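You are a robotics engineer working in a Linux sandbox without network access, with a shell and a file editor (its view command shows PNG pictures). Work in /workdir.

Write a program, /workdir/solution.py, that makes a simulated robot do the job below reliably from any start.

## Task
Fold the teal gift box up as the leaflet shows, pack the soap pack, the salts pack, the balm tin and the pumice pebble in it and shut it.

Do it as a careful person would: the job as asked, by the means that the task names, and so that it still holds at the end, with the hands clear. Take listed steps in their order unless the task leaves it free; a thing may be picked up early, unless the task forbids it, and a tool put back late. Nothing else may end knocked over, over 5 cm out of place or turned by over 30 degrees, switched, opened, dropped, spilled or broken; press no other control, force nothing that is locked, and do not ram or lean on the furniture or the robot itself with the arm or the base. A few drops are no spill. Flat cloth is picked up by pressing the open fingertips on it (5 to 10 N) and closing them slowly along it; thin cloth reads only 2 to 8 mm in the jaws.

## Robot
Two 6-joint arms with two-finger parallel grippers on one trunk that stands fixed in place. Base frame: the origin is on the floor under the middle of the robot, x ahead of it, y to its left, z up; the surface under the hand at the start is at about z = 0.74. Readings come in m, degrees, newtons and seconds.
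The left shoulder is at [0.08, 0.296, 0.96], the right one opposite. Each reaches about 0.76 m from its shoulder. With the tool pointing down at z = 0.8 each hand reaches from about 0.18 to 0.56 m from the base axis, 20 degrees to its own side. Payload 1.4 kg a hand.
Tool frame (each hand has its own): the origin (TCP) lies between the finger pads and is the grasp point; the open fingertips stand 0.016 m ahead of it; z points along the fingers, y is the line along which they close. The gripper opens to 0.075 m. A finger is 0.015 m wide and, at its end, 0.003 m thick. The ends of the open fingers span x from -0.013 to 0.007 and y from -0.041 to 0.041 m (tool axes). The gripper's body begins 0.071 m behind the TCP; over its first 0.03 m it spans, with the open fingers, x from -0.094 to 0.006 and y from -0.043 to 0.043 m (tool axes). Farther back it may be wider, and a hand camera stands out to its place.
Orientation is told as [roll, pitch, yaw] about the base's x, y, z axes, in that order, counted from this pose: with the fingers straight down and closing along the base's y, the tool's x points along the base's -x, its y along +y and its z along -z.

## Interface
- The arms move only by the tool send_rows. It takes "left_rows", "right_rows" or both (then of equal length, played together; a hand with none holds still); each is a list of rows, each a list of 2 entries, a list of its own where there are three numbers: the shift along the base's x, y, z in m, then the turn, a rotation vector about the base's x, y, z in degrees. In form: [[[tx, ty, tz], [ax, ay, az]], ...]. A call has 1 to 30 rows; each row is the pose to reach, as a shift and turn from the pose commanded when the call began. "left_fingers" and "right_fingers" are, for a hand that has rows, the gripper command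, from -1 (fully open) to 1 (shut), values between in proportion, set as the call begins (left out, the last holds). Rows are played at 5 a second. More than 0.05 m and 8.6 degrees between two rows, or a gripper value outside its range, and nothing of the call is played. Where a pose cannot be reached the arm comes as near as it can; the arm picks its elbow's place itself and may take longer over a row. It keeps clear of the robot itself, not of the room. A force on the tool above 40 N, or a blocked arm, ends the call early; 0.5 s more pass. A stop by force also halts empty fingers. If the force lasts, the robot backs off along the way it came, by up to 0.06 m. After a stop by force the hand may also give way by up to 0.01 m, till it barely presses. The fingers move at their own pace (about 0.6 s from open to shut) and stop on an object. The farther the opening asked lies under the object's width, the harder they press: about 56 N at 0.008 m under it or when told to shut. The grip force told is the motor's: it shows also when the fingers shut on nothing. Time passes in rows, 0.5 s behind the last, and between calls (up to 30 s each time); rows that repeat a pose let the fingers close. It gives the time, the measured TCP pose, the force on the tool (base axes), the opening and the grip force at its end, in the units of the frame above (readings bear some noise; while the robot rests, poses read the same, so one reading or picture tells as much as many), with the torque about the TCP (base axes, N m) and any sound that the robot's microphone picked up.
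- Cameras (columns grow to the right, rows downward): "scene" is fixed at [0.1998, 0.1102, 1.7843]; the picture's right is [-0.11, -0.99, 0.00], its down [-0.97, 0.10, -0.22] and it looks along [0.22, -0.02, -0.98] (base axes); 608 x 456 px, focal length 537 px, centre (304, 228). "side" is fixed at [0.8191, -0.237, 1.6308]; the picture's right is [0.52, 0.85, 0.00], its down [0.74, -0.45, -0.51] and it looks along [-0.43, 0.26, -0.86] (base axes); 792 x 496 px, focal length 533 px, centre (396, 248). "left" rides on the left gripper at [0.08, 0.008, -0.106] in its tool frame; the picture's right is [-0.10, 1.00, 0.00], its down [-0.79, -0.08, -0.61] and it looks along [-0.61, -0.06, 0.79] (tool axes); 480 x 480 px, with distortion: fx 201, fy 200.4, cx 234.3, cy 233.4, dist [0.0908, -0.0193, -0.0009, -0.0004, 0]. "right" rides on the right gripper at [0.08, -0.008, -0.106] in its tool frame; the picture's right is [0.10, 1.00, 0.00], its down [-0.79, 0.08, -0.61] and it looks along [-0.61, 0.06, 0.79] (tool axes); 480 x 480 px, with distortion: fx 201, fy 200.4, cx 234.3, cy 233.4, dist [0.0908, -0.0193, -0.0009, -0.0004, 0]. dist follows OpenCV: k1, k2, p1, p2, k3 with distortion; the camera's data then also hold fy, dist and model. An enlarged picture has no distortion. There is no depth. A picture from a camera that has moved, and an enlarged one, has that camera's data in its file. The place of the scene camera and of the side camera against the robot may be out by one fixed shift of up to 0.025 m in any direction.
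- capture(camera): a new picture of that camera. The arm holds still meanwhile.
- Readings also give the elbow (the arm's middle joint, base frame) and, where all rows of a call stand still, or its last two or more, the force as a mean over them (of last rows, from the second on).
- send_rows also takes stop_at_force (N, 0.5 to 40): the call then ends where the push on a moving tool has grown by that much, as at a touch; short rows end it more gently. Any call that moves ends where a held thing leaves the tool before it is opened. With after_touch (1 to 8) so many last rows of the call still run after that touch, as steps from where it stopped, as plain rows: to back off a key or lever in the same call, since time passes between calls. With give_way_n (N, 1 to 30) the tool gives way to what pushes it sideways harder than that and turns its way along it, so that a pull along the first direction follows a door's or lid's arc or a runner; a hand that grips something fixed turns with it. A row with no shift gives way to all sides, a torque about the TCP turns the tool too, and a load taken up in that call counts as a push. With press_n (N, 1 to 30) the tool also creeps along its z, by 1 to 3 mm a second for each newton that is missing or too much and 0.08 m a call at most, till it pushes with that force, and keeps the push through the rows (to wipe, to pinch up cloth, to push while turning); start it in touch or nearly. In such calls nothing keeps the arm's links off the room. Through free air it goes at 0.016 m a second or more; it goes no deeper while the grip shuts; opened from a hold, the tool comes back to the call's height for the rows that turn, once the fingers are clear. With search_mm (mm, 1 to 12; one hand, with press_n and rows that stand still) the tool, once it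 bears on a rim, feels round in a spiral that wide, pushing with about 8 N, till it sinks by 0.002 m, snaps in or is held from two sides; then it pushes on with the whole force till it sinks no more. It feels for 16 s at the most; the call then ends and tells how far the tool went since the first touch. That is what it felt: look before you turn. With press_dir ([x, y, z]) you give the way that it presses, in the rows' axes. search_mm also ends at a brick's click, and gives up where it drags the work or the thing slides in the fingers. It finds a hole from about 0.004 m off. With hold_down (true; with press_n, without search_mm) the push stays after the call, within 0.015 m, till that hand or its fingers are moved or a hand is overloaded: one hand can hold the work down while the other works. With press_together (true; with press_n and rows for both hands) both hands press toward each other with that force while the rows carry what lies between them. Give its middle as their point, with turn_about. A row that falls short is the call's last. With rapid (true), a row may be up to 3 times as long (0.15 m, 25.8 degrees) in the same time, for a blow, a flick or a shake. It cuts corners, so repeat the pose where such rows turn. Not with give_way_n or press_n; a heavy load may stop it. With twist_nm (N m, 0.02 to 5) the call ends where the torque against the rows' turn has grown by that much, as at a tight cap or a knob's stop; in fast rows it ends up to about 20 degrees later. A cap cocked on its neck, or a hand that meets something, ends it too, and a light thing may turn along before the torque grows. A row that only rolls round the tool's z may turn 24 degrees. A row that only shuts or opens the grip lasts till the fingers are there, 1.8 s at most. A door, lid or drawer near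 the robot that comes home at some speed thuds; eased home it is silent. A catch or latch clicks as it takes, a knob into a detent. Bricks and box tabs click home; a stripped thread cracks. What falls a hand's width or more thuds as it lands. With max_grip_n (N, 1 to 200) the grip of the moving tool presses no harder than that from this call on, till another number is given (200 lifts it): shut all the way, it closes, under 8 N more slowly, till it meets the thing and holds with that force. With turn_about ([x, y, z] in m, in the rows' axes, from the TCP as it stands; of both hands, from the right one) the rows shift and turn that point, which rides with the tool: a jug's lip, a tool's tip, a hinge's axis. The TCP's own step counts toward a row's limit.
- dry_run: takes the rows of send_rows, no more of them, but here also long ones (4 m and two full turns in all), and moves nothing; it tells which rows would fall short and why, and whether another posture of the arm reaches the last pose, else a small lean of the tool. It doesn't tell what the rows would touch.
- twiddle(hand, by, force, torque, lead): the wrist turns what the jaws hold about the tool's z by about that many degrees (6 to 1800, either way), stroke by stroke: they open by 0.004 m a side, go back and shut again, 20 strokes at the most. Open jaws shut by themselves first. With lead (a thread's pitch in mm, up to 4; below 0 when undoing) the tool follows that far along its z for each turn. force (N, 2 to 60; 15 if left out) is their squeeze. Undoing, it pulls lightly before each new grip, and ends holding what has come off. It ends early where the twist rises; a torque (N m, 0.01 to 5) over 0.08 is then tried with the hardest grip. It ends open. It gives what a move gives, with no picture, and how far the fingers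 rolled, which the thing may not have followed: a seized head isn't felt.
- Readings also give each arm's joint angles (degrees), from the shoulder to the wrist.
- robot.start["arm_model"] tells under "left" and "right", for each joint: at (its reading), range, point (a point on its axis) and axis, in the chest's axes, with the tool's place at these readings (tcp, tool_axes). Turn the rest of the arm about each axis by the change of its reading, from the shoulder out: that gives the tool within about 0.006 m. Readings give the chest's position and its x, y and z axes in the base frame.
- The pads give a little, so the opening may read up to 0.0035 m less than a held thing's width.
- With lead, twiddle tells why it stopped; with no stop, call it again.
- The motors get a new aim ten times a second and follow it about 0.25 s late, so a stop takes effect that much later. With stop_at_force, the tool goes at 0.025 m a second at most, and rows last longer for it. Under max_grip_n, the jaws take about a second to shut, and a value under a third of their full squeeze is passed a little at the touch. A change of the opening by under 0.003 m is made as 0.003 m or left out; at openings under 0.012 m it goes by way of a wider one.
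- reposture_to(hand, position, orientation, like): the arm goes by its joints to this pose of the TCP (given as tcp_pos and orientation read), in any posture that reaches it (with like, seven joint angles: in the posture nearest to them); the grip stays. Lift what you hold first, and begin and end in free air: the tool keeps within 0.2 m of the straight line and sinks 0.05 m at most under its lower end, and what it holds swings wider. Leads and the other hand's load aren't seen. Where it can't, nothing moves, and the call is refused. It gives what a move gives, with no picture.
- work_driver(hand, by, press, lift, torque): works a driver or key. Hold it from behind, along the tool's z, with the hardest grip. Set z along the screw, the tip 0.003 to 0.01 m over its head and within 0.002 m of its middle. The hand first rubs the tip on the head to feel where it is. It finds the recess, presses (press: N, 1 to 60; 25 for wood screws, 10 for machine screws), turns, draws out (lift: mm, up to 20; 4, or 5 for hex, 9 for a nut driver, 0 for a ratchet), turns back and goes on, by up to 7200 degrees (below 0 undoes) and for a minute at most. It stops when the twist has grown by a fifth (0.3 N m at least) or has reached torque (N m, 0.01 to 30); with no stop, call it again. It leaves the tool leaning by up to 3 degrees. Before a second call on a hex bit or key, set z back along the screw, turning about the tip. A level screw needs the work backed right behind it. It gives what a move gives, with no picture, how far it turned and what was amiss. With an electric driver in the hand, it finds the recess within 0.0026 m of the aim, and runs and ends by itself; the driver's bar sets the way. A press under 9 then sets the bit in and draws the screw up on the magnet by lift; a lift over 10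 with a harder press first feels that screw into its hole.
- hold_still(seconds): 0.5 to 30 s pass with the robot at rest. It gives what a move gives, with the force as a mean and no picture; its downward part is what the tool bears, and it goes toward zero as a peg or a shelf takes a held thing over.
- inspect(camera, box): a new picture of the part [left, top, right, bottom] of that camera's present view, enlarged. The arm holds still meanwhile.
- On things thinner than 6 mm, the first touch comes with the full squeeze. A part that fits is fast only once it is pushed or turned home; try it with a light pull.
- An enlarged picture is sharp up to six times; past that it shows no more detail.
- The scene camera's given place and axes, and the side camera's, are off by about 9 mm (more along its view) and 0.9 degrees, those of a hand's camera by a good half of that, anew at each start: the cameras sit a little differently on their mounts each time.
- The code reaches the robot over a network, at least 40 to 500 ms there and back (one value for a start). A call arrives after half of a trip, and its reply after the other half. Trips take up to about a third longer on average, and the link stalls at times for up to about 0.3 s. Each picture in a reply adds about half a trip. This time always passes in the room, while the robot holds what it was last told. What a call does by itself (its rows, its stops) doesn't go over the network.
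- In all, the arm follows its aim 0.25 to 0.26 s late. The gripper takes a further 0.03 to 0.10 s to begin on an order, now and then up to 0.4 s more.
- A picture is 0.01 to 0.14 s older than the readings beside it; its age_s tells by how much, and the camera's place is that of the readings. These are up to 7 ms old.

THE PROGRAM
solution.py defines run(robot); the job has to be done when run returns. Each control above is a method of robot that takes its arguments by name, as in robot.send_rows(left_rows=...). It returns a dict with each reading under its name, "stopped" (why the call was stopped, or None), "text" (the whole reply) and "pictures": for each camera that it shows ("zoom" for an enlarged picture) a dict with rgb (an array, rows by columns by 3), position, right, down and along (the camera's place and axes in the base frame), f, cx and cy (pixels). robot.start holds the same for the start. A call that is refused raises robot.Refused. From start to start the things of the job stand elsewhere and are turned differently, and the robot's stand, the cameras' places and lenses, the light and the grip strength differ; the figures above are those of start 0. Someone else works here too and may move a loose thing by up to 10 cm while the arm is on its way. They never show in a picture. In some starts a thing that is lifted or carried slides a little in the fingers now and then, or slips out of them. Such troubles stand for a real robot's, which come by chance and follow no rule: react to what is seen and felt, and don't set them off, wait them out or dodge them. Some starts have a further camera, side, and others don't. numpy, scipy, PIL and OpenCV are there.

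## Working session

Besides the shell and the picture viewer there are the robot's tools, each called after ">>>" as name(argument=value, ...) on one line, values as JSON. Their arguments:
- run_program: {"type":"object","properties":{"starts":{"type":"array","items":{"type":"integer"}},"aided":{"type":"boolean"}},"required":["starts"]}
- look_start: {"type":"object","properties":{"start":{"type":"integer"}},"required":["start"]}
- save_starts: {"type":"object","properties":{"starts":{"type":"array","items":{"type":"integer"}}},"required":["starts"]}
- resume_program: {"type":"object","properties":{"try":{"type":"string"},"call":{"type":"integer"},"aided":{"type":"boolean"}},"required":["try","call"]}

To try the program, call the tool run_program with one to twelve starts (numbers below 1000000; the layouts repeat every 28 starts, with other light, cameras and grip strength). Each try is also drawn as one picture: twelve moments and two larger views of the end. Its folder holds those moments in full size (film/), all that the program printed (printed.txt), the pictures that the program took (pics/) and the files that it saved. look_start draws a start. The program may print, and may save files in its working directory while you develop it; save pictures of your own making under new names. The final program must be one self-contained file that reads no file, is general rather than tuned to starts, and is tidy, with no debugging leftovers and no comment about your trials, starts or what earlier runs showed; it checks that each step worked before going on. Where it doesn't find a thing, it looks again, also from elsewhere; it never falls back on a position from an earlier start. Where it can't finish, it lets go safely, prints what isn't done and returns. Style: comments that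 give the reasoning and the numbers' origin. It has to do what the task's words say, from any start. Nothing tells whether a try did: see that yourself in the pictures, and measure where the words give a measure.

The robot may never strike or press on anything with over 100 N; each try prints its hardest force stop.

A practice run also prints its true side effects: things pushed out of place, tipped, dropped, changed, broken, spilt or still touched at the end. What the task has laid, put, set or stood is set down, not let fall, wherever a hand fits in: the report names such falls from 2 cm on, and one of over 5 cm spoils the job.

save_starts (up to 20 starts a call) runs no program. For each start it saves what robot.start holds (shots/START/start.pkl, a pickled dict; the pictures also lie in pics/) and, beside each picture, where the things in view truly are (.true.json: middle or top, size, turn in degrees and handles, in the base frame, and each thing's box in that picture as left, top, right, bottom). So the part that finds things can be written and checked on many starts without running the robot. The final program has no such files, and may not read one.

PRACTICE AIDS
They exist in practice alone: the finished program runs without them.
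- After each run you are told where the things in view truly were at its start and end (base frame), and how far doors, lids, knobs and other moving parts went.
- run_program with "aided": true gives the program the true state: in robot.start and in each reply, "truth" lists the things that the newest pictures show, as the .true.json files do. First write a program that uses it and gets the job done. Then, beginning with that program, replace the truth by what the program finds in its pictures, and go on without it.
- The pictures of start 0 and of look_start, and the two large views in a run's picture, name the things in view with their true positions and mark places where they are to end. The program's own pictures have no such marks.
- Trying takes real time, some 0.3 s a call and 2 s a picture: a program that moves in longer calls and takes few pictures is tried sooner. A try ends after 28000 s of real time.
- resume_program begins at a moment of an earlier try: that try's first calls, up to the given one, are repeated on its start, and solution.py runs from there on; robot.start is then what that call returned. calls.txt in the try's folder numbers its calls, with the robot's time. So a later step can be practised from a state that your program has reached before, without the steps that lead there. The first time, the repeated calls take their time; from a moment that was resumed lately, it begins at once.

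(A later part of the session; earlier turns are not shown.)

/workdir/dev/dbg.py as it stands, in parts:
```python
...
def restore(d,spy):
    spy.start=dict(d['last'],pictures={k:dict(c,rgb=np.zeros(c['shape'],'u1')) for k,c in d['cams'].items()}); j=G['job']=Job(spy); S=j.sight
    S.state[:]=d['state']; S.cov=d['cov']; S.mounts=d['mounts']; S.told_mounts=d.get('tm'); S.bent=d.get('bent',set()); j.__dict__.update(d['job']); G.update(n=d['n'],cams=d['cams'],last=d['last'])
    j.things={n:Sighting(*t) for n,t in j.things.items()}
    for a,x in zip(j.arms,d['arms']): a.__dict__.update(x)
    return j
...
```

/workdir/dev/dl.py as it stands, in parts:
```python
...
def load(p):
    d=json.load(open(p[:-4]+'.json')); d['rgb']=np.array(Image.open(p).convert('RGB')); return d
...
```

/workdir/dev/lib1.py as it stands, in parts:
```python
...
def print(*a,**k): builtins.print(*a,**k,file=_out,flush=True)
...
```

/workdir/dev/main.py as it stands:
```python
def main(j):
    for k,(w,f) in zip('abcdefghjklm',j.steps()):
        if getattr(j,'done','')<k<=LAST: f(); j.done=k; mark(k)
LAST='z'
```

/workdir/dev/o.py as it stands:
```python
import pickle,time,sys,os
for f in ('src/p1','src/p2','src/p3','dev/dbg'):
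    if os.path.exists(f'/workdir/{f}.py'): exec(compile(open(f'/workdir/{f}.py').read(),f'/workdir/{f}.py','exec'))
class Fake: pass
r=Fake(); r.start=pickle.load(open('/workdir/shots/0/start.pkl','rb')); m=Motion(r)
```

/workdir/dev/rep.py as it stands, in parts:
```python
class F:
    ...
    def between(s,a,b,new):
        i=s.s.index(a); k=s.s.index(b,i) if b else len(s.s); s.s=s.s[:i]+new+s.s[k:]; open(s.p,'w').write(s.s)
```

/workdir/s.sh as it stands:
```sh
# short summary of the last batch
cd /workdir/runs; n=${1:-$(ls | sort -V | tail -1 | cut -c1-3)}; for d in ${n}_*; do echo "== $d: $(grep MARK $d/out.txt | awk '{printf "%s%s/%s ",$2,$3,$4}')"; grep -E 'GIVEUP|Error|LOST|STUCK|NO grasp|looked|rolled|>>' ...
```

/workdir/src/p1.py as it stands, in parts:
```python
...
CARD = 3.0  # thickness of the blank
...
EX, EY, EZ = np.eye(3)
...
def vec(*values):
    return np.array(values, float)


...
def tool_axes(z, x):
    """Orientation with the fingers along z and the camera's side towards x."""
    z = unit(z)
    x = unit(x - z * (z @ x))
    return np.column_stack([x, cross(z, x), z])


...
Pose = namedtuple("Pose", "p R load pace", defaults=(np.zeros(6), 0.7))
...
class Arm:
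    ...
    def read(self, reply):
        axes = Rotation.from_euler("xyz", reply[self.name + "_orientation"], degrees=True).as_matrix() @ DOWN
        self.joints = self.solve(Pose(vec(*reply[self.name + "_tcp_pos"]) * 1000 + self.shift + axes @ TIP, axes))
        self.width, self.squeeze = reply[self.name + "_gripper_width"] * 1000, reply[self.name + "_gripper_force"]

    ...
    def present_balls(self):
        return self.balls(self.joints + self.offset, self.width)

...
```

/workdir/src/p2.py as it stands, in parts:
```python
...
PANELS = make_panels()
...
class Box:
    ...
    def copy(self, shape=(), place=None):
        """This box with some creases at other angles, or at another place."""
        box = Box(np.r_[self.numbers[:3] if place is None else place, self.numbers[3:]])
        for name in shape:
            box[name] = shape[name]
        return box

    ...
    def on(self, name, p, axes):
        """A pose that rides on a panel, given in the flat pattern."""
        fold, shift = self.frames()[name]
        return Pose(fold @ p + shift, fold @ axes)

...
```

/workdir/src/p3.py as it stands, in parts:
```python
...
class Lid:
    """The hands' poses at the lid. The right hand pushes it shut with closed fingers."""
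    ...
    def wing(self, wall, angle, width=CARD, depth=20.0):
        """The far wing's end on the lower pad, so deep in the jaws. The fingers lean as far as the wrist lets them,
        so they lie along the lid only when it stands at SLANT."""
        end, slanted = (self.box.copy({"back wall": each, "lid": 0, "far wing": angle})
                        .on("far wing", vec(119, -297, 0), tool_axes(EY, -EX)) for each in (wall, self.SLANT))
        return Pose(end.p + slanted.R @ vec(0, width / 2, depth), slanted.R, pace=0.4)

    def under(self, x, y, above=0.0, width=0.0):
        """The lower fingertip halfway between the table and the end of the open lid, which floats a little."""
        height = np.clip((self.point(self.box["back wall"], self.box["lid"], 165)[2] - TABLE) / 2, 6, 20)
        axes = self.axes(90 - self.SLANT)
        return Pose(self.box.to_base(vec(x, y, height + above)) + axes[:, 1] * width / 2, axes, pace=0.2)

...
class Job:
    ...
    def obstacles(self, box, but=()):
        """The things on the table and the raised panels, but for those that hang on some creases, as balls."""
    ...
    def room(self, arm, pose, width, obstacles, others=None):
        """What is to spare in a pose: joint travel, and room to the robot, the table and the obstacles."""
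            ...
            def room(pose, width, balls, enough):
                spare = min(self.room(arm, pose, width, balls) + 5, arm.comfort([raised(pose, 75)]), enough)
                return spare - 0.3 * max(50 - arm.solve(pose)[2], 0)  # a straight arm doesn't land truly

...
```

```bash
cd /workdir && cat dev/f.py; sed -n '/MARK e/,$p' runs/090_start39/out.txt | sed -E "s, [a-zA-Z]+\?/[-0-9]+,,g" | tr -s ' ' | cut -c1-150 | head -70
```

```text
# offline kinematic run: python3 dev/f.py START...   (no physics, no pictures)
exec(open('/workdir/dev/o.py').read()); exec(open('/workdir/dev/main.py').read())
import json; G["an"]={}
def log(*a): pass
VERBOSE=V='-v' in sys.argv
def note(s,on=True):
    if on and (V or s.startswith(('route','hold','twist'))): print('  ',s)
tip=where=snap=mark=keep=seen=lambda *a,**k:None
def play(self,tracks,width=None,squeeze=200,wait=0):
    for a,t in tracks.items():
        sl=min(a.slack(q) for q,_ in t); cl=min(a.clearance(q+a.wound(q,l),a.width,self.other(a).present_balls()) for q,l in t[::2])
        if sl<-1 or cl<-3: print('   !!',[f.name+':%d'%f.lineno for f in traceback.extract_stack() if f.name not in('go','move','play','main','<module>')],'slack %.0f clear %.0f'%(sl,cl))
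        a.joints=a.aim=a.command=t[-1][0]; a.squeeze=50; a.load=t[-1][1]
        if width is not None: a.width=max(width,48 if squeeze==GENTLE and width==0 else 2.5)
    G['t']+=(len(t)+wait)/5+.8; return True
Motion.play=play
def look(self,arm,slid=0,moved=()):
    who=traceback.extract_stack()[-2].name; up=sys._getframe(2).f_locals
    for sh in moved:
        for n in sh[0]:
            self.box[n]={'pry':30,'twist_wing':6 if n=='back wall' else 32,'let_go':6 if n=='back wall' else .56*up.get('most',85),'turn_ear':.56*G.get('top',0) if 'ear' in n else 84,'flatten':98,'roll_front':90,'shut':90}.get(who,sh[len(sh)//2][n])
    return True
Sight.sees_lid_down=lambda s:True; Job.dwell=lambda s:None; Sight.take=lambda *a:None; Sight.update=lambda *a:0; Sight.matched=1
def find_things(*a): return {} if a[-1] is True else G['job'].things
_g=Job.gather_front
def gf(s,f): _g(s,f); s.motion.clicks+=2; return True
Job.gather_front=gf
_c=Job.carry
def carry(s,p): G['cs']=G.get('cs','')+' %s%s'%(sys._getframe(1).f_locals.get('what'),p.astype(int)); _c(s,p)
Job.carry=carry; Job.look=look; Job.bite=lambda s,f,p:(f.dip,0)
for s in [int(a) for a in sys.argv[1:] if a.isdigit()]:
    r.start=pickle.load(open(f'shots/{s}/start.pkl','rb')); j=G['job']=Job(r); T={}; G['t']=0; G['packed']=set(); G['cs']=''
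    for cam in('scene','side','left','right'):
        for k in (s,s+28):
            if os.path.exists(f:=f'shots/{k}/pics/000_{cam}.true.json'): T.update({t['name']:t for t in json.load(open(f))['things']})
    def fb():
        j.park(*j.arms); j.box.numbers[:3]=truebox({'truth':T.values()})[0]; j.back=j.box.numbers[0]+215; j.edge={0:202,1:213,5:257,6:270,7:255,13:205,14:267,15:319,22:258,25:309}.get(s,j.box.numbers[0]-185-s%4*15)
    def sv(): j.stand_clear(); j.things={n:Sighting(0,vec(*T[n]['centre'][:2],.74)*1000,T[n]['yaw']) for n in THINGS if n in T and n not in G['packed']}
    j.find_blank=fb; j.survey=sv
    try: main(j); print(s,'ok',j.edge,j.box.numbers[:3],'T%.0f'%G['t'],G.pop('cs',''))
    except GiveUp as e: print(s,'GIVEUP',e,j.edge,j.box.numbers[:3])
MARK e 207 T534 [383. 45. -2.]
207 flap inner wall left c[ 0. 146.5] f[-1. -0.] lean -12 0..55 
212 pinch -4.7 slid 7 w60 g5 t0 I(-14 0) nbe92/86
 >> 213 row 17 (left): lost
213 rock w32 g0 t50 I(-5 5) wt11/0
219 pinch -1.5 slid 2 w64 g6 t2 I(-19 -2) wt14/0 iw2/14 ns86/85 nfe83/85
220 rock w47 g14 t50 I(-9 -1) wt51/0 iw16/14 nbe92/86
225 flap inner wall left c[-22. 146.5] f[-1. -0.] lean -12 0..55 wt24/0 iw6/37 ns86/86 nbe92/85
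231 up w16 g12 t0 I(3 19) wt36/0 iw20/34 ns86/85 nfe82/86
232 weak 50 l p[-14 144 30] e[ 8 -3 6] w5.1 g7 F[ 1 1 -3] B[9 1 0] wt48/0 iw33/34
233 weak 200 l p[-14 144 30] e[ 8 -3 6] w5.1 g6 F[ 1 1 -3] B[9 1 0] iw32/34
234 grasp w2 g44 t-1 I(-5 28) wt52/0 iw35/34 nfe82/86
236 over w2 g44 t54 I(-23 14) wt41/0 iw104/34
241 free B[6 3 1] wt28/0 iw61/91 nfe82/85
MARK f 241 T619 [389. 50. -1.]
246 flap inner wall left c[-30. 146.5] f[-1. -0.] lean 0 0..40 ffe86/88
252 up w14 g1 t1 I(-1 6) wt27/0 iw59/92
253 grasp w2 g54 t-1 I(-4 17) fw13/0 wt26/0 iw50/92
254 front up l p[-30 108 56] e[ 0 -3 -8] w2.1 g54 F[-10 8 -5] B[6 1 1] fw66/0 wt21/0 iw37/92 ns84/85 nfe86/85
262 rest l p[-55 152 88] e[0 1 1] w75.0 g0 F[0 2 4] B[7 3 1] fw32/36 wt22/0 iw49/67 ffe87/89 nfe83/86
 >> 263 row 7 (left): 59 N 
266 B2 l p[-58 93 43] e[-3 15 0] w48.6 g53 F[-4 9 1] B[7 3 1] fw47/36 wt-3/0 iw91/67
269 D l p[-56 98 25] e[-1 15 10] w48.6 g52 F[-7 -2 24] B[7 3 1] fw56/36 wt27/0 iw95/67 ns90/85 nfe88/86
275 rolled B[7 3 1] fw32/35 wt14/6 iw61/68 lf50/51 nfe83/86
275 flap lid flap right c[ 0. -312.6] f[-1. 0.] lean 0 0..60 
281 up w14 g1 t-0 I(-1 6) lf69/51 fs89/90 fbe94/94 ns87/87 nbe91/85
282 grasp w2 g54 t-0 I(-1 19) lf86/51
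284 carried [400. 47.9 -12.3] to [406. 50. -13.] B[7 4 0] lf86/88 nbe91/86
286 carried [406.8 50.1 -12.9] to [406. 50. -13.] B[6 4 1] nbe91/90
290 free B[6 4 1] lf50/52
297 rest l p[-61 159 81] e[0 0 0] w74.4 g0 F[0 1 4] B[7 4 1] fw31/33 wt14/10 iw61/64 ffe86/88 nfe83/84
300 B2 l p[-59 70 49] e[-4 -9 6] w30.0 g2 F[-3 3 3] B[ 3 -7 3] fw88/33 wt20/10 iw80/64 ffe90/88 ns84/87 nfe89/84
303 D l p[-57 77 12] e[-2 -6 -3] w8.7 g54 F[ 1 -4 5] B[ 3 -7 3] fw91/33 wt57/10 iw122/64 ns88/87
308 stop r p[31 64 12] e[ 4 -1 0] w26.7 g0 F[3 1 8] B[ 3 -5 3] wt59/10 iw120/64
314 press 15 l p[-55 73 53] e[ 0 -1 2] w0.0 g38 F[ 0 2 17] B[-1 -3 3] wt63/10 iw113/64
315 press 22 l p[-56 74 51] e[-1 -1 0] w0.0 g38 F[ 0 1 22] B[-1 -3 3] wt70/10 iw107/64
316 press 27 l p[-59 74 48] e[-4 0 -3] w0.0 g39 F[-1 2 27] B[-1 -3 3] 
317 press 32 l p[-60 74 47] e[-5 0 -4] w0.0 g39 F[ 0 1 31] B[-1 -3 3] iw106/64
318 press 37 l p[-60 75 46] e[-5 0 -5] w0.0 g38 F[-1 2 36] B[-1 -3 3] 
326 rolled B[7 3 1] fw52/54 wt40/36 iw70/77 lf50/51 nfe85/84
326 flap lid flap right c[ 40. -312.6] f[-1. 0.] lean 0 0..60 
332 up w14 g0 t-0 I(-2 6) lf69/51 fs89/90 fbe94/93 ns87/87 nbe91/90
333 grasp w2 g54 t-0 I(-1 19) lf86/51
335 carried [373.9 153.2 -19.1] to [378. 155. -20.] B[5 4 1] wt39/35 iw69/75 lf87/90
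337 carried [377. 154.5 -20.2] to [378. 155. -20.] B[6 3 1] 
341 free B[5 3 1] lf50/52 nfe84/82
348 rest l p[-54 145 89] e[ 0 -1 1] w74.7 g0 F[0 1 2] B[6 4 1] fw50/52 iw69/70 fs89/90 ffe86/87 ns86/88
351 B2 l p[-59 70 47] e[-4 -9 4] w30.3 g0 F[0 4 4] B[ 1 -6 3] fw90/52 fs88/90 ffe90/87 ns85/88 nfe92/82
354 D l p[-66 77 9] e[-11 -6 -6] w8.7 g54 F[-4 -5 4] B[ 1 -6 3] wt62/37 iw118/70 ns88/88 nfe90/82
359 stop r p[30 63 11] e[ 3 -3 -1] w26.4 g0 F[ 4 7 10] B[ 2 -5 3] iw117/70
365 press 15 l p[-55 73 53] e[ 0 -1 2] w0.0 g41 F[ 0 2 18] B[-1 -3 3] wt71/37 iw102/70
366 press 22 l p[-56 73 53] e[-1 0 2] w0.0 g42 F[-3 1 25] B[-1 -3 3] wt72/37 iw101/70
367 press 27 l p[-60 72 49] e[-5 -1 -2] w0.0 g41 F[-2 1 27] B[-1 -3 3] 
368 press 32 l p[-61 72 48] e[-6 -2 -3] w0.0 g42 F[ 1 3 32] B[-1 -3 3] 
369 press 37 l p[-61 72 48] e[-6 -2 -3] w0.0 g42 F[-1 2 36] B[-1 -3 3] iw100/70
378 rolled B[5 3 1] fw52/54 wt42/36 iw70/77 lf50/51 ffe87/86 nfe85/82 nbe91/88
378 flap lid flap right c[ 0. -312.6] f[-1. 0.] lean -12 -20..45 
384 up w14 g1 t-1 I(-2 7) wt41/37 lf68/51 fbe94/92
385 grasp w2 g54 t-1 I(-2 19) lf86/51
387 carried [371.1 156.3 -18.5] to [378. 155. -20.] B[5 4 1] lf86/89
389 carried [375. 157. -19.6] to [378. 155. -20.] B[5 4 1]
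393 free B[5 4 1] lf50/51 nbe91/89
400 rest l p[-56 145 86] e[0 0 0] w74.7 g0 F[-1 1 3] B[5 4 1] fw51/54 wt41/39 iw70/70 fs88/89 ffe86/83 ns87/88
403 B2 l p[-58 72 44] e[-3 -7 1] w30.3 g1 F[3 7 1] B[ 2 -4 3] fw90/54 wt42/39 ffe91/83 nfe92/81
 >> 405 row 3 (left): lost
407 D l p[-66 81 9] e[-11 -2 -6] w8.7 g54 F[ 1 -2 -8] B[ 2 -3 3] wt63/39 iw117/70 nfe90/81
412 stop r p[26 68 10] e[ 0 -1 -2] w26.4 g0 F[ 3 4 10] B[ 3 -2 3] 
418 press 15 l p[-56 79 54] e[-1 0 3] w0.0 g36 F[-2 3 20] B[2 0 3] wt70/39 iw109/70
419 press 22 l p[-59 79 52] e[-4 -1 1] w0.0 g37 F[ 0 3 26] B[2 0 3] iw108/70
420 press 27 l p[-61 78 49] e[-6 -1 -2] w0.0 g37 F[-1 3 30] B[2 0 3] 
```

```bash
cd /workdir && sed -n '/MARK e/,/MARK g/p' runs/090_start34/out.txt | sed -E "s, [a-zA-Z]+\?/[-0-9]+,,g" | tr -s ' ' | cut -c1-140 | head -120
```

```text
MARK e 221 T508 [393. 99. -7.]
221 flap inner wall left c[ 0. 146.5] f[-1. -0.] lean -12 0..40 
226 pinch -4.7 slid 10 w55 g8 t1 I(-10 -1) nbe91/88
227 rock w48 g12 t38 I(-8 0) wt24/0 iw19/0
 >> 228 row 3 (left): lost
234 pinch -1.5 slid -1 w65 g6 t2 I(-20 -1) wt9/0 iw6/11 nbe90/89
235 rock w52 g7 t38 I(-14 -0) wt28/0 iw31/11
242 pinch -1.5 slid 12 w48 g6 t0 I(-8 -1) wt9/0 iw13/21
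243 rock w41 g6 t38 I(-7 1) wt16/0 iw46/21
248 flap inner wall left c[-22. 146.5] f[-1. -0.] lean 0 0..55 wt7/0 iw19/28
254 up w16 g11 t1 I(6 18) wt13/0 iw36/26 ffe86/91 nbe90/88
255 grasp w2 g60 t-1 I(-5 32) wt25/0 iw63/26
257 over w2 g60 t55 I(-26 16) wt15/0 iw131/26
262 free B[-10 2 0] wt9/0 iw78/89
MARK f 262 T596 [391. 104. -7.]
267 flap inner wall left c[-30. 146.5] f[-1. -0.] lean 0 0..40 iw78/87 nfe84/85 nbe90/89
273 up w14 g0 t1 I(1 6) iw76/88
274 grasp w2 g60 t-0 I(-1 16) fw11/0 wt11/0 iw68/88
275 front up l p[-31 112 57] e[-1 1 -7] w2.0 g60 F[-9 7 -2] B[-9 2 0] fw64/0 wt9/0 iw51/88
283 rest l p[-55 151 83] e[ 0 2 -3] w74.8 g0 F[ 1 -1 3] B[-9 3 0] fw31/33 iw63/70 ns84/85
286 B2 l p[-57 78 43] e[-2 -1 0] w21.8 g8 F[-1 3 4] B[-11 -2 1] fw89/33 wt13/0 iw118/70 ffe90/90 nfe90/85
 >> 288 row 3 (left): lost
290 D l p[-56 84 13] e[-1 1 -2] w8.4 g46 F[ 6 -3 0] B[-11 -1 1] wt57/0 iw122/70 ns88/85
 >> 291 left hand out of reach, : row 1 (row 1: the robot's body; short by 0.011 m and 2.0 degrees)
 >> 292 left hand out of reach, : row 1 (row 1: the robot's body; short by 0.015 m and 3.0 degrees)
 >> 294 left hand out of reach, : row 1 (row 1: the robot's body; short by 0.014 m and 3.0 degrees)
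 >> 296 left hand out of reach, : row 1 (row 1: the robot's body; short by 0.014 m and 3.0 degrees)
 >> 298 left hand out of reach, : row 1 (row 1: the robot's body; short by 0.013 m and 3.0 degrees)
299 stop r p[25 66 12] e[-2 -3 0] w26.4 g0 F[ 2 1 11] B[-11 0 1] wt58/0 iw121/70
304 press 15 l p[-89 92 46] e[-34 11 -5] w0.0 g43 F[-5 6 32] B[-10 0 1] wt57/0 iw120/70
 >> 305 row 4 (left): 50 N 
305 press 22 l p[-85 92 49] e[0 0 0] w0.0 g0 F[1 1 2] B[-10 0 1] wt56/0
314 rolled B[-10 2 0] fw52/53 wt33/36 iw78/77 lf48/49 ffe87/90 ns87/88 nfe85/85
314 flap lid flap right c[ 0. -312.6] f[-1. 0.] lean -6 0..50 
320 up w14 g1 t-1 I(-3 6) lf70/49 fs88/87 fbe93/90 nbe90/88
321 grasp w2 g60 t-1 I(-3 18) lf85/49
323 carried [366.5 155.6 -18.2] to [378. 155. -20.] B[-9 1 0] wt32/37 iw78/77 lf85/88 nfe84/83
325 carried [376.3 157. -19.6] to [378. 155. -20.] B[-9 1 1] nfe84/81
329 free B[-9 2 0] lf49/50
336 rest l p[-64 149 78] e[0 0 0] w74.6 g0 F[-1 1 3] B[-10 2 0] fw51/52 iw78/74 fs88/88 ffe86/87 ns86/87 nfe84/79 nbe90/89
339 B2 l p[-57 72 45] e[-2 -7 2] w30.4 g1 F[2 8 3] B[-13 -5 2] fw91/52 ffe92/87 ns85/87 nfe92/79
 >> 341 row 3 (left): lost
343 D l p[-62 82 11] e[-7 -1 -4] w8.6 g44 F[ 3 -2 -8] B[-13 -4 2] wt58/36 iw122/74 ffe90/87 ns88/87 nfe90/79
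348 stop r p[28 63 11] e[ 1 -5 -1] w26.4 g0 F[-1 -5 11] B[-13 -2 2] iw121/74
354 press 15 l p[-57 81 53] e[-2 1 2] w0.0 g41 F[ 2 2 20] B[-14 -1 2] wt66/36 iw108/74
355 press 22 l p[-60 80 50] e[-5 -1 -1] w0.0 g41 F[-1 2 27] B[-14 -1 2] wt69/36 iw106/74
356 press 27 l p[-61 79 49] e[-6 -1 -2] w0.0 g42 F[-1 2 30] B[-14 -1 2] 
357 press 32 l p[-61 79 49] e[-6 -1 -2] w0.0 g41 F[-1 3 36] B[-14 -1 2] 
358 press 37 l p[-61 80 49] e[-6 -1 -2] w0.0 g41 F[-2 1 39] B[-14 -1 2] 
367 rolled B[-10 2 0] fw52/54 wt39/34 iw77/83 lf48/50 ffe87/88 nfe85/79
374 rest l p[-57 144 82] e[0 0 0] w75.0 g0 F[1 1 3] B[-10 2 0] wt39/36 iw77/79 fs88/88 fbe93/91 nfe85/80
377 B2 l p[-58 74 48] e[-3 -5 5] w30.4 g0 F[2 5 5] B[-12 -4 1] fw90/54 wt38/36 ffe91/87 nfe91/80
 >> 378 left hand out of reach, : row 15 (row 15: the robot's body; short by 0.004 m and 1.0 degrees)
 >> 379 left hand out of reach, : row 1 (row 1: the robot's body; short by 0.015 m and 2.0 degrees)
 >> 379 row 2 (left): lost
381 D l p[-62 81 19] e[-7 -2 4] w8.4 g46 F[-14 -6 26] B[-12 -4 2] wt59/36 iw120/79
386 stop r p[28 65 12] e[ 2 -4 1] w26.6 g0 F[-2 -8 11] B[-12 -2 2] 
392 press 15 l p[-58 81 53] e[-3 1 2] w0.0 g43 F[-1 4 22] B[-12 -2 1] wt70/36 iw108/79
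393 press 22 l p[-61 80 51] e[-6 0 0] w0.0 g43 F[ 0 2 27] B[-12 -2 1] wt69/36
394 press 27 l p[-62 80 49] e[-7 -1 -2] w0.0 g44 F[-1 3 31] B[-12 -2 1] 
395 press 32 l p[-62 80 49] e[-7 -1 -2] w0.0 g44 F[-1 3 35] B[-12 -2 1] 
 >> 396 row 3 (left): 50 N 
396 press 37 l p[-56 81 53] e[0 0 0] w0.0 g0 F[-1 1 3] B[-12 -2 2] iw107/79
406 rolled B[-10 3 1] fw52/55 wt40/34 iw77/83 lf48/50 ffe87/88 nfe85/80
413 rest l p[-62 145 78] e[0 0 0] w75.0 g0 F[0 1 3] B[-10 3 0] wt40/37 iw77/79 fbe93/91
416 B2 l p[-61 71 47] e[-6 -8 4] w30.4 g1 F[2 6 4] B[-12 -5 2] fw90/54 wt39/37 iw76/79 ffe90/87 nfe91/80
 >> 417 left hand out of reach, : row 15 (row 15: the robot's body; short by 0.012 m and 2.0 degrees)
 >> 418 left hand out of reach, : row 1 (row 1: the robot's body; short by 0.02 m and 3.0 degrees)
 >> 419 left hand out of reach, : row 2 (row 2: the robot's body; short by 0.006 m and 1.0 degrees)
419 D l p[-63 77 21] e[0 0 0] w8.4 g45 F[-14 -3 35] B[-13 -5 2] wt59/37 iw120/79
 >> 420 left hand out of reach, : row 1 (row 1: the robot's body; short by 0.015 m and 3.0 degrees)
 >> 421 left hand out of reach, : row 1 (row 1: the robot's body; short by 0.014 m and 3.0 degrees)
 >> 423 left hand out of reach, : row 1 (row 1: the robot's body; short by 0.015 m and 3.0 degrees)
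 >> 425 left hand out of reach, : row 1 (row 1: the robot's body; short by 0.015 m and 3.0 degrees)
 >> 427 left hand out of reach, : row 1 (row 1: the robot's body; short by 0.016 m and 3.0 degrees)
428 stop r p[31 62 13] e[ 5 -3 1] w26.6 g0 F[-2 -6 10] B[-10 -6 2] wt60/37 iw119/79
 >> 433 row 4 (left): 50 N 
433 press 15 l p[-57 85 51] e[0 0 0] w0.0 g0 F[1 1 1] B[-9 -8 4] wt59/37 iw118/79
443 rolled B[-10 2 0] fw52/54 wt39/34 iw77/84 lf48/50 ffe87/87 nfe85/80
443 flap lid flap right c[ -40. -312.6] f[-1. 0.] lean -12 -20..45 
449 up w14 g1 t-1 I(-4 7) wt39/35 lf69/49 fbe93/91 nbe90/88
450 grasp w2 g60 t-1 I(-4 20) lf85/49 ns86/88
452 carried [394. 160. -17.6] to [406. 155. -20.] B[-9 2 1] lf86/89
454 carried [407. 158.1 -19.9] to [406. 155. -20.] B[-9 2 0] lf86/88
458 free B[-10 2 0] lf49/49
465 rest l p[-64 146 79] e[0 0 0] w74.8 g0 F[-1 1 4] B[-9 2 0] fw51/53 wt39/39 iw77/78 fs88/88 ffe86/87 nfe84/79 nbe90/89
468 B2 l p[-62 73 46] e[-7 -6 3] w30.2 g0 F[1 6 3] B[-13 -5 1] fw90/53 wt38/39 iw76/78 ffe90/87 nfe91/79
471 D l p[-68 80 8] e[-13 -3 -7] w8.6 g46 F[-2 -3 4] B[-13 -5 1] wt59/39 iw121/78
476 stop r p[28 68 11] e[ 2 -3 -1] w26.6 g0 F[ -4 -10 11] B[-9 0 3] wt60/39 iw120/78
482 press 15 l p[-57 79 53] e[-2 -1 2] w0.0 g40 F[ 1 3 18] B[-11 0 3] wt69/39 iw106/78
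483 press 22 l p[-58 79 52] e[-3 -1 1] w0.0 g41 F[-1 2 25] B[-11 0 3] 
484 press 27 l p[-61 78 49] e[-6 -2 -2] w0.0 g40 F[-1 2 27] B[-11 0 3] wt70/39
485 press 32 l p[-62 78 48] e[-7 -2 -3] w0.0 g41 F[ 1 3 32] B[-11 0 3] 
486 press 37 l p[-62 78 48] e[-7 -2 -3] w0.0 g41 F[-1 2 38] B[-11 0 3] 
495 rolled B[-9 2 0] fw52/54 wt40/35 iw77/83 lf48/50 ffe87/88 nfe85/80
495 flap lid flap right c[ 40. -312.6] f[-1. 0.] lean 6 0..40 
501 up w12 g1 t0 I(-0 6) lf72/49 fs88/88 fbe93/91 nfe85/79
502 grasp w2 g46 t-0 I(0 19) lf86/49
504 carried [383.6 154.6 -20.8] to [378. 155. -20.] B[-10 1 0] lf85/88 nfe85/80 nbe90/88
506 carried [381.6 156.4 -20.3] to [378. 155. -20.] B[-9 2 0] nfe84/79
508 carried [380.4 156. -20.3] to [378. 155. -20.] B[-8 1 0] nfe84/80
512 free B[-10 2 0] iw77/82 lf49/50
519 rest l p[-58 144 86] e[-1 0 0] w74.8 g0 F[-2 1 3] B[-10 3 0] fw52/53 wt40/39 iw77/77 fs88/88 ffe86/84 ns86/87 nbe90/89
522 B2 l p[-60 72 45] e[-5 -7 2] w30.4 g0 F[1 8 2] B[-13 -5 2] fw90/53 wt39/39 iw76/77 ffe91/84 nfe91/80
 >> 524 row 3 (left): lost
526 D l p[-67 81 10] e[-12 -2 -5] w8.6 g44 F[-7 -3 7] B[-13 -4 2] wt59/39 iw120/77
531 stop r p[29 63 12] e[ 3 -3 1] w26.4 g0 F[ 4 5 12] B[-12 -3 2] wt60/39
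537 press 15 l p[-57 80 52] e[-2 1 1] w0.0 g41 F[ 0 2 19] B[-14 -2 2] wt76/39 iw103/77 fs89/88 ns89/87
 >> 538 heard: click, click
538 press 22 l p[-59 79 50] e[-4 0 -1] w0.0 g41 F[ 0 2 25] B[-14 -2 2] wt80/39 iw100/77
539 press 27 l p[-61 78 48] e[-6 -1 -3] w0.0 g41 F[ 1 2 28] B[-14 -2 2] wt83/39 iw98/77
540 press 32 l p[-62 78 47] e[-7 -1 -4] w0.0 g41 F[ 2 1 32] B[-14 -2 2] wt88/39 iw92/77
541 press 37 l p[-62 78 46] e[-7 -1 -5] w0.0 g41 F[ 0 3 38] B[-14 -2 2] wt90/39 iw91/77
550 rolled B[-10 2 0] fw89/87 wt88/90 iw91/90 lf49/50 ns89/90 nbe90/88
MARK g 550 T1120 [378. 159. -19.]
```

```bash
cd /workdir
for d in runs/089_* runs/090_*; do echo "== $d $(grep 'MARK f' $d/out.txt)"; sed -n '/MARK f/,/MARK g/p' $d/out.txt | grep -E ' D l| stop r|press (15|22|37)|click|reach| N $' | sed -E "s, [a-zA-Z]+\?/[-0-9]+,,g; s,([a-z][-0-9]+)/[-0-9]+,\1,g; s/ F\[[^]]*\]//; s/\[ +/[/g; s/ w[0-9.]+ g[0-9]+//; s/ [fn][fb]e[0-9]+//g" | tr -s ' ' | cut -c1-90 | head -6; done 2>/dev/null | grep -v -A6 'start3[49]' | awk '/^==/{skip=($0~/090_start3[49]/)} !skip'
```

```text
== runs/089_start30 MARK f 304 T657 [406.  28.  -5.]
331 D l p[-58 78 30] e[-3 -5 15] B[5 -9 0] fw91 wt53 iw124 fs87 ns87
336 stop r p[26 67 15] e[0 -1 4] B[4 -6 0] wt58 iw121
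342 press 15 l p[-57 80 52] e[-2 3 1] B[4 -5 0] iw119
 >> 343 heard: click, click
343 press 22 l p[-58 79 49] e[-3 2 -2] B[4 -5 0] wt80 iw100 fs89 ns89
346 press 37 l p[-64 80 42] e[-9 3 -9] B[4 -5 0] wt83 iw98
== runs/089_start32 MARK f 268 T636 [398.  62.  -5.]
295 D l p[-54 79 23] e[1 -4 8] B[0 -8 2] fw91 wt57 iw122 fs88 ns88
300 stop r p[27 68 12] e[1 -1 0] B[-2 -5 1] wt58 iw121
306 press 15 l p[-56 80 54] e[-1 2 3] B[-2 -4 1] wt60 iw119
 >> 307 heard: click, click
307 press 22 l p[-58 80 50] e[-3 1 -1] B[-2 -4 1] wt80 iw100 fs89 ns89
310 press 37 l p[-62 81 46] e[-7 2 -5] B[-2 -4 1] wt83 iw97
== runs/089_start34 
== runs/089_start36 MARK f 236 T558 [393.  56.  -5.]
264 D l p[-55 82 14] e[0 -1 -1] B[-1 -8 -1] wt57 iw122 ns88
269 stop r p[24 68 12] e[-3 -2 0] B[-1 -7 -1] wt58 iw121
275 press 15 l p[-59 80 51] e[-4 1 0] B[-1 -7 -1] wt68 iw112
 >> 276 heard: click, click
276 press 22 l p[-60 80 49] e[-5 1 -2] B[-1 -7 -1] wt80 iw100 fs89 ns89
279 press 37 l p[-65 81 43] e[-10 2 -8] B[-1 -7 -1] wt86 iw95
== runs/089_start38 MARK f 261 T596 [406.  19.  -6.]
288 D l p[-54 79 23] e[1 -4 8] B[1 -11 0] wt56 iw123 ns88
293 stop r p[28 68 14] e[2 -1 2] B[0 -7 0] wt58 iw121
299 press 15 l p[-55 78 52] e[0 0 1] B[0 -7 0] wt59 iw119
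 >> 300 heard: click, click
300 press 22 l p[-57 78 48] e[-2 -1 -3] B[0 -7 0] wt80 iw100 fs89 ns89
303 press 37 l p[-62 80 42] e[-7 1 -9] B[0 -7 0] wt84 iw97
== runs/089_start40 MARK f 248 T584 [411.  63.  -2.]
276 D l p[-59 80 13] e[-4 -3 -2] B[-7 -7 3] fw91 wt57 iw122 ns88
281 stop r p[21 65 13] e[-5 -1 1] B[-7 -6 3] wt59 iw121
 >> 287 heard: click, click
287 press 15 l p[-57 78 52] e[-2 1 1] B[-7 -5 3] wt79 iw101 fs89 ns89
288 press 22 l p[-59 79 48] e[-4 2 -3] B[-7 -5 3] 
291 press 37 l p[-63 81 46] e[-8 4 -5] B[-7 -5 3] wt90 iw91
== runs/089_start43 MARK f 257 T614 [408.  56.  -5.]
285 D l p[-55 81 14] e[0 -2 -1] B[-11 -5 1] wt57 iw122 ns88
290 stop r p[22 67 13] e[-5 -1 1] B[-11 -4 1] wt59 iw121
296 press 15 l p[-57 80 53] e[-2 2 2] B[-12 -3 1] wt72 iw108
 >> 297 heard: click, click
297 press 22 l p[-60 81 49] e[-5 3 -2] B[-12 -3 1] wt80 iw101 fs89 ns89
300 press 37 l p[-63 82 46] e[-8 4 -5] B[-12 -3 1] wt90 iw91
== runs/089_start48 MARK f 254 T582 [410.  27.  -6.]
296 D l p[-53 84 15] e[2 1 0] B[-9 0 1] fw91 wt57 iw122 fs88 ns88
301 stop r p[26 67 12] e[0 -3 0] B[-9 1 1] wt59 iw121
307 press 15 l p[-56 86 54] e[-1 4 3] B[-9 2 1] wt61 iw118
 >> 308 heard: click, click
308 press 22 l p[-59 86 51] e[-4 4 0] B[-9 2 1] wt80 iw100 fs89 ns89
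311 press 37 l p[-62 87 46] e[-7 5 -5] B[-9 2 1] wt89 iw92
== runs/090_start29 MARK f 239 T574 [408. 132.  -6.]
281 D l p[-57 82 18] e[-2 -1 3] B[5 -13 0] wt57 iw122 ns88
286 stop r p[29 68 12] e[3 -2 1] B[6 -10 1] wt58 iw121
292 press 15 l p[-57 82 52] e[-2 1 1] B[6 -9 1] wt61 iw116
 >> 293 heard: click, click
293 press 22 l p[-58 81 49] e[-3 0 -2] B[6 -9 1] wt80 iw100 fs89 ns89
296 press 37 l p[-62 81 43] e[-7 0 -8] B[6 -9 1] wt86 iw94
== runs/090_start31 MARK f 248 T608 [382.  53.   3.]
290 D l p[-54 81 20] e[1 -2 5] B[-9 -3 1] fw91 wt57 iw122 fs88 ns88
295 stop r p[29 67 13] e[3 -1 2] B[-10 0 1] wt58 iw121
301 press 15 l p[-56 82 54] e[-1 1 3] B[-10 0 1] wt60 iw119
 >> 302 heard: click, click
302 press 22 l p[-58 82 50] e[-3 1 -1] B[-10 0 1] wt80 iw101 fs89 ns89
305 press 37 l p[-61 84 46] e[-6 3 -5] B[-10 0 1] wt88 iw93
== runs/090_start33 MARK f 239 T594 [396.  42.   4.]
282 D l p[-56 82 13] e[-1 -1 -2] B[0 -4 1] wt57 iw122 ns88
287 stop r p[24 66 11] e[-2 -2 0] B[1 -4 1] wt58 iw121
 >> 293 heard: click, click
293 press 15 l p[-57 78 52] e[-2 -1 1] B[1 -4 1] wt80 iw100 fs89 ns89
294 press 22 l p[-58 78 50] e[-3 -1 -1] B[1 -4 1] 
297 press 37 l p[-63 79 44] e[-8 0 -7] B[1 -4 1] wt90 iw91
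== runs/090_start43 MARK f 260 T614 [406.  54.  -5.]
288 D l p[-53 81 15] e[2 -2 0] B[-10 -5 1] wt57 iw122 ns88
293 stop r p[21 66 11] e[-5 -1 0] B[-10 -4 1] wt59 iw121
299 press 15 l p[-57 79 54] e[-2 1 3] B[-11 -3 1] wt71 iw108
 >> 300 heard: click, click
300 press 22 l p[-59 80 50] e[-4 1 -1] B[-11 -3 1] wt80 iw100 fs89 ns89
303 press 37 l p[-62 81 47] e[-7 3 -4] B[-11 -3 1] wt89 iw91
== runs/090_start45 MARK f 248 T690 [393. 113.  -4.]
275 D l p[-55 82 13] e[0 -1 -2] B[0 -9 1] wt56 iw123 fs88 ns88
280 stop r p[27 67 14] e[1 -2 3] B[0 -8 1] wt59 iw121
286 press 15 l p[-55 82 54] e[0 2 3] B[-2 -6 0] wt58 iw120
287 press 22 l p[-57 81 50] e[-2 2 -1] B[-2 -6 0] wt72 iw108
 >> 288 heard: click, click
290 press 37 l p[-60 82 46] e[-5 2 -5] B[-2 -6 0] wt83 iw98
== runs/090_start46 MARK f 241 T567 [404.  49.  -0.]
285 D l p[-56 82 24] e[-1 -1 9] B[1 -6 1] fw91 wt56 iw123 ns88
290 stop r p[30 73 13] e[3 1 2] B[0 -1 1] wt58 iw121
296 press 15 l p[-56 88 52] e[-1 4 1] B[0 -1 1] wt59 iw119
 >> 297 heard: click, click
297 press 22 l p[-57 87 50] e[-2 3 -1] B[0 -1 1] wt80 iw101 fs89 ns89
300 press 37 l p[-62 89 44] e[-7 5 -7] B[0 -1 1] wt84 iw97
== runs/090_start47 MARK f 279 T747 [411.  23.  -6.]
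306 D l p[-54 79 16] e[1 -4 1] B[1 -7 0] fw91 wt57 iw123 fs88 ns88
311 stop r p[29 70 12] e[3 0 0] B[1 -3 1] wt59 iw120
317 press 15 l p[-55 79 52] e[0 1 1] B[1 -2 1] iw119
 >> 318 heard: click, click
318 press 22 l p[-57 79 49] e[-2 0 -2] B[1 -2 1] wt80 iw100 fs89 ns89
321 press 37 l p[-63 80 43] e[-8 1 -8] B[1 -2 1] wt83 iw98
== runs/090_start49 MARK f 232 T561 [410.  54.   5.]
274 D l p[-57 78 17] e[-2 -5 2] B[5 -6 2] wt56 iw123 ns88
279 stop r p[31 68 12] e[4 0 0] B[5 -2 2] wt59 iw121
285 press 15 l p[-55 78 52] e[0 1 1] B[5 -2 2] wt60 iw118
 >> 286 heard: click, click
286 press 22 l p[-56 76 50] e[-1 -1 -1] B[5 -2 2] wt80 iw100 fs89 ns89
289 press 37 l p[-61 77 43] e[-6 0 -8] B[5 -2 2] wt89 iw92
== runs/090_start51 MARK f 262 T610 [396.  46.  -4.]
305 D l p[-55 82 14] e[0 -1 -1] B[0 -8 1] fw91 wt57 iw122 ns88
310 stop r p[23 66 11] e[-4 -2 0] B[0 -7 1] wt59 iw121
316 press 15 l p[-57 80 53] e[-2 1 2] B[0 -6 1] wt68 iw112
 >> 317 heard: click, click
317 press 22 l p[-58 80 50] e[-3 1 -1] B[0 -6 1] wt80 iw100 fs89 ns89
320 press 37 l p[-63 81 44] e[-8 1 -7] B[0 -6 1] wt88 iw93
== runs/090_start53 
```

```bash
cd /workdir && sed -n '/MARK h/,/MARK j/p' runs/090_start51/out.txt | sed -E "s, [a-zA-Z]+\?/[-0-9]+,,g" | tr -s ' ' | cut -c1-130 | head -30; echo; sed -n '/MARK h/,/MARK j/p' runs/090_start33/out.txt | sed -E "s, [a-zA-Z]+\?/[-0-9]+,,g" | tr -s ' ' | cut -c1-110 | grep -vE '^[0-9]+ (up|grasp|pinch)' | head -50; ./s.sh 090 0
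```

```text
MARK h 349 T761 [399. 55. -6.]
349 twist [22, 1, 27, 27] 
354 scoop r p[ 122 -270 32] e[3 1 8] w43.4 g0 F[ 9 -4 -1] B[ 3 -2 0] 
362 after twist B[ 3 -2 0] fs89/90
364 flap far wing right c[ 97. -220.] f[ 0. -1.] lean 0 0..60
369 pinch -2.6 slid -0 w58 g7 t1 I(-21 -1) ffe90/90 fW5/4 ns89/90
370 rock w28 g0 t47 I(-27 -7) fW0/4
377 pinch -1.5 slid -1 w46 g0 t1 I(-23 -3) bw6/1 fW1/7
378 rock w26 g0 t47 I(-23 -10) 
385 pinch -1.5 slid -1 w42 g0 t1 I(-22 -4) fW1/11 nbe94/91
386 rock w25 g0 t47 I(-23 -10) 
393 pinch -1.5 slid -1 w55 g4 t1 I(-23 -2) fW5/8
394 rock w28 g0 t46 I(-28 -9) fW0/8
401 pinch -3.7 slid 12 w51 g9 t1 I(-16 -1) bw5/4 lf43/45 fW6/2
402 rock w30 g0 t17 I(-21 -3) 
409 pinch -1.6 slid 0 w59 g6 t2 I(-22 -2) bw5/5 fW6/6 nbe94/93
410 rock w28 g0 t46 I(-27 -8) fW0/6
417 pinch -1.5 slid 2 w55 g8 t2 I(-20 -3) bw6/1 lf43/43 fW6/7
418 rock w28 g0 t46 I(-27 -11) fW0/7
425 pinch -3.7 slid 4 w60 g6 t1 I(-23 -2) bw5/5 lf43/45 fW5/2
426 rock w38 g0 t17 I(-28 -4) fW4/2
431 flap far wing right c[ 97. -220.] f[-0. 1.] lean 0 0..60 fW4/9
437 pinch -1.5 slid -0 w57 g4 t3 I(-21 -2) fW9/9
 >> 438 row 16 (right): 43 N 
438 rock w27 g0 t42 I(-19 2) ffe90/90 fW6/9
444 pinch -1.5 slid 17 w42 g0 t1 I(-5 -2) bw5/1 fW2/7 nbe94/90
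451 pinch -2.3 slid 15 w47 g7 t-1 I(-15 -2) bw4/3 ffe90/90 fW10/5
 >> 452 row 15 (right): 47 N 
452 rock w37 g0 t37 I(-4 4) fW22/5
458 pinch -1.5 slid 3 w58 g4 t-3 I(-20 -0) fW22/23

MARK h 323 T754 [403. 53. -5.]
323 twist [13, 5, 23, 23] 
328 scoop r p[ 117 -270 22] e[-2 0 -4] w43.9 g0 F[10 -5 -4] B[3 1 0] 
331 wing held r p[ 114 -241 107] e[-5 2 -1] w2.2 g55 F[-8 2 1] B[3 1 0] bw33/4
332 twisted r p[ 103 -231 119] e[-3 1 -6] w2.2 g55 F[11 -3 -1] B[2 1 0] fW63/0
338 after twist B[3 1 0] bw12/12 fbe93/92 fW31/32
340 flap far wing right c[ 97. -220.] f[ 0. -1.] lean 0 0..34 fs89/90
347 weak 50 r p[ 98 -219 22] e[1 1 3] w3.8 g9 F[11 4 0] B[0 1 1] fW86/31
348 weak 200 r p[ 98 -220 22] e[1 0 3] w3.8 g8 F[ 9 4 -1] B[0 1 0] 
350 over w2 g55 t33 I(-15 14) fW123/31
355 free B[3 2 0] bw9/10 fW66/65
364 flat w15 g0 t35 I(-41 -0) fW156/65
369 flattened B[3 2 0] fW94/95
369 flap lid flap right c[ -40. -312.6] f[-1. 0.] lean 0 0..55 
378 carried [418.2 47.9 -0.4] to [420. 50. 0.] B[2 3 0] bw8/7 lf86/87 nbe87/85
382 free B[3 1 0] bw8/8 lf47/47 nbe87/86
382 flap near wing right c[ -97. -260.] f[-0. -1.] lean 0 0..40 
388 rock w27 g0 t18 I(-17 -1) 
396 rock w27 g0 t18 I(-20 -1) 
404 rock w31 g0 t18 I(-20 -2) 
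412 rock w27 g0 t18 I(-19 -2) 
420 rock w28 g0 t18 I(-18 -1) 
428 rock w27 g0 t18 I(-19 -2) 
433 flap near wing right c[ -97. -260.] f[0. 1.] lean 0 0..40 
440 rock w26 g0 t17 I(-20 -1) 
448 rock w27 g0 t17 I(-22 -1) 
456 rock w29 g0 t18 I(-10 -2) 
464 rock w31 g0 t17 I(-19 -3) 
472 rock w42 g8 t20 I(-7 -2) nW27/1
480 rock w36 g10 t39 I(-3 -3) nW50/6
488 rock w34 g13 t39 I(-5 -2) nW65/22
493 flap near wing right c[ -97. -260.] f[0. 1.] lean 0 0..34 nW33/32
500 weak 50 r p[ -88 -256 26] e[9 4 7] w6.5 g8 F[-1 1 -3] B[12 8 1] nW73/32
501 weak 200 r p[ -88 -256 26] e[9 4 7] w6.5 g8 F[-1 1 -4] B[12 8 1] 
503 over w2 g55 t33 I(-15 13) nW123/32
508 free B[3 1 0] nW65/65
517 flat w14 g0 t35 I(-36 -2) nW157/65
522 flattened B[2 2 0] nW94/95
MARK j 522 T1159 [406. 67. 10.]
== 090_start29: a16/T30 b51/T110 c86/T189 d155/T356 e206/T498 f239/T574 g304/T686 h322/T718 j433/T935 k446/T957 l597/T1184 m630/T1269 
== 090_start31: a16/T31 b49/T112 c136/T286 d176/T412 e215/T528 f248/T608 g313/T729 h331/T763 j438/T988 k451/T1012 l520/T1141 m553/T1229 
== 090_start33: a16/T31 b74/T151 c128/T271 d168/T396 e206/T512 f239/T594 g305/T720 h323/T754 j522/T1159 k535/T1183 l618/T1341 m651/T1430 
== 090_start34: a16/T30 b70/T137 c125/T254 d182/T395 e221/T508 f262/T596 g550/T1120 h582/T1176 j685/T1371 k698/T1392 l783/T1542 m816/T1626 
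== 090_start39: a16/T31 b76/T161 c129/T283 d169/T414 e207/T534 f241/T619 
== 090_start43: a15/T25 b96/T188 c132/T272 d172/T395 e227/T537 f260/T614 g311/T716 h329/T748 j468/T1004 k481/T1026 
== 090_start45: a16/T35 b49/T124 c124/T301 d164/T441 e215/T602 f248/T690 g299/T805 h317/T844 j436/T1122 k449/T1148 l532/T1317 m565/T1413 
== 090_start46: a16/T29 b81/T161 c130/T262 d170/T381 e208/T493 f241/T567 g308/T680 h326/T712 j423/T910 k436/T930 l522/T1069 m555/T1152 
== 090_start47: a16/T34 b72/T175 c118/T291 d175/T463 e231/T625 f279/T747 g329/T859 h347/T898 j444/T1124 k457/T1151 
== 090_start49: a16/T28 b72/T140 c121/T248 d161/T371 e199/T485 f232/T561 g297/T676 h315/T709 j456/T1032 k469/T1054 
== 090_start51: a16/T30 b95/T185 c151/T304 d191/T423 e229/T535 f262/T610 g328/T725 h349/T761 j532/T1121 k545/T1142 l615/T1266 m648/T1349 
== 090_start53: a16/T33 b51/T120 c118/T276 
```

```bash
cd /workdir && cp src/p3.py bak/p3_pre091.py && python3 - <<'EOF'
exec(open('/workdir/dev/rep.py').read()); rep=F('p3')
rep.between('    def wing(self, wall, angle, width=CARD','    def under(self','''    def wing(self, name, wall, angle, width=CARD, depth=20.0):
        """A wing's end on the lower pad, so deep in the jaws. The fingers lean as far as the wrist lets them, so
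        they lie along the lid only when it stands at SLANT."""
        end, slanted = (self.box.copy({"back wall": each, "lid": 0, name: angle})
                        .on(name, PANELS[name].out * 119 - EY * 297, tool_axes(EY, -EX)) for each in (wall, self.SLANT))
        return Pose(end.p + slanted.R @ vec(0, width / 2, depth), slanted.R, pace=0.4)

''')
EOF
cat dev/rep.py dev/o.py; sed -n '/def wing(self/,/def wall/p' src/p3.py
cat > dev/w3.py <<'EOF'
exec(open('/workdir/dev/o.py').read())
import glob
for d in sorted(glob.glob('runs/090_*/mark_h.pkl')):
    try: j=restore(pickle.load(open(d,'rb')),Fake())
    except Exception as e: print(d,e); continue
    arm,lid,wide=j.right,Lid(j.box),44
    ob,ot=j.obstacles(j.box,['lid']),j.left.present_balls()
    print(d[9:17],j.box.numbers[:3].round(),end=' ')
    for n,x in(('far wing',119),('near wing',-119)):
        work=lid.under(x,-325,45,wide),lid.under(x,-315,8,wide),lid.wing(n,35,0),lid.wing(n,35,66),lid.wing(n,5,33,24),lid.wing(n,5,33,24,-25)
        print([round(j.room(arm,p,wide,ob,ot)) for p in work],end=' ')
    print()
EOF
python3 dev/w3.py
```

```text
class F:
    def __init__(s,p): s.p='/workdir/src/%s.py'%p; s.s=open(s.p).read()
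    def __call__(s,a,b):
        assert s.s.count(a)==1,(s.s.count(a),a)
        s.s=s.s.replace(a,b); open(s.p,'w').write(s.s)
    def between(s,a,b,new):
        i=s.s.index(a); k=s.s.index(b,i) if b else len(s.s); s.s=s.s[:i]+new+s.s[k:]; open(s.p,'w').write(s.s)
import pickle,time,sys,os
for f in ('src/p1','src/p2','src/p3','dev/dbg'):
    if os.path.exists(f'/workdir/{f}.py'): exec(compile(open(f'/workdir/{f}.py').read(),f'/workdir/{f}.py','exec'))
class Fake: pass
r=Fake(); r.start=pickle.load(open('/workdir/shots/0/start.pkl','rb')); m=Motion(r)
    def wing(self, name, wall, angle, width=CARD, depth=20.0):
        """A wing's end on the lower pad, so deep in the jaws. The fingers lean as far as the wrist lets them, so
        they lie along the lid only when it stands at SLANT."""
        end, slanted = (self.box.copy({"back wall": each, "lid": 0, name: angle})
                        .on(name, PANELS[name].out * 119 - EY * 297, tool_axes(EY, -EX)) for each in (wall, self.SLANT))
        return Pose(end.p + slanted.R @ vec(0, width / 2, depth), slanted.R, pace=0.4)

    def under(self, x, y, above=0.0, width=0.0):
        """The lower fingertip halfway between the table and the end of the open lid, which floats a little."""
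        height = np.clip((self.point(self.box["back wall"], self.box["lid"], 165)[2] - TABLE) / 2, 6, 20)
        axes = self.axes(90 - self.SLANT)
        return Pose(self.box.to_base(vec(x, y, height + above)) + axes[:, 1] * width / 2, axes, pace=0.2)

    def wall(self, above):
start29/ [402.  83. -12.] [26, -7, 27, 29, 0, 13] [-42, -42, -17, 10, -32, -32] 
start31/ [404.  55.  -5.] [17, 7, 24, 24, 22, 24] [-31, -30, -11, 25, -2, -4] 
start33/ [403.  53.  -5.] [13, 5, 23, 23, 22, 20] [-22, -21, 3, 24, -6, 13] 
start34/ [405.  91.  -5.] [24, 14, 26, 27, 16, 26] [-29, -28, -5, 26, -6, 5] 
start43/ [401.  52.  -5.] [15, 20, 25, 25, 22, 23] [-33, -32, -10, 26, -3, -4] 
start45/ [390. 112.  -4.] [26, 20, 26, 27, 16, 26] [-33, -32, -20, 23, -8, -11] 
start46/ [403.  62.  -6.] [23, 2, 26, 26, 17, 26] [-34, -32, -18, 26, -7, -12] 
start47/ [409.  25.  -5.] [4, 11, 17, 23, 22, 13] [-19, -17, -2, 24, -6, 7] 
start49/ [402.  55.  -4.] [20, 19, 24, 24, 22, 24] [-24, -22, -11, 24, -6, -2] 
start51/ [399.  55.  -6.] [22, 1, 27, 27, 13, 28] [-41, -39, -19, 27, -12, -16] 
```

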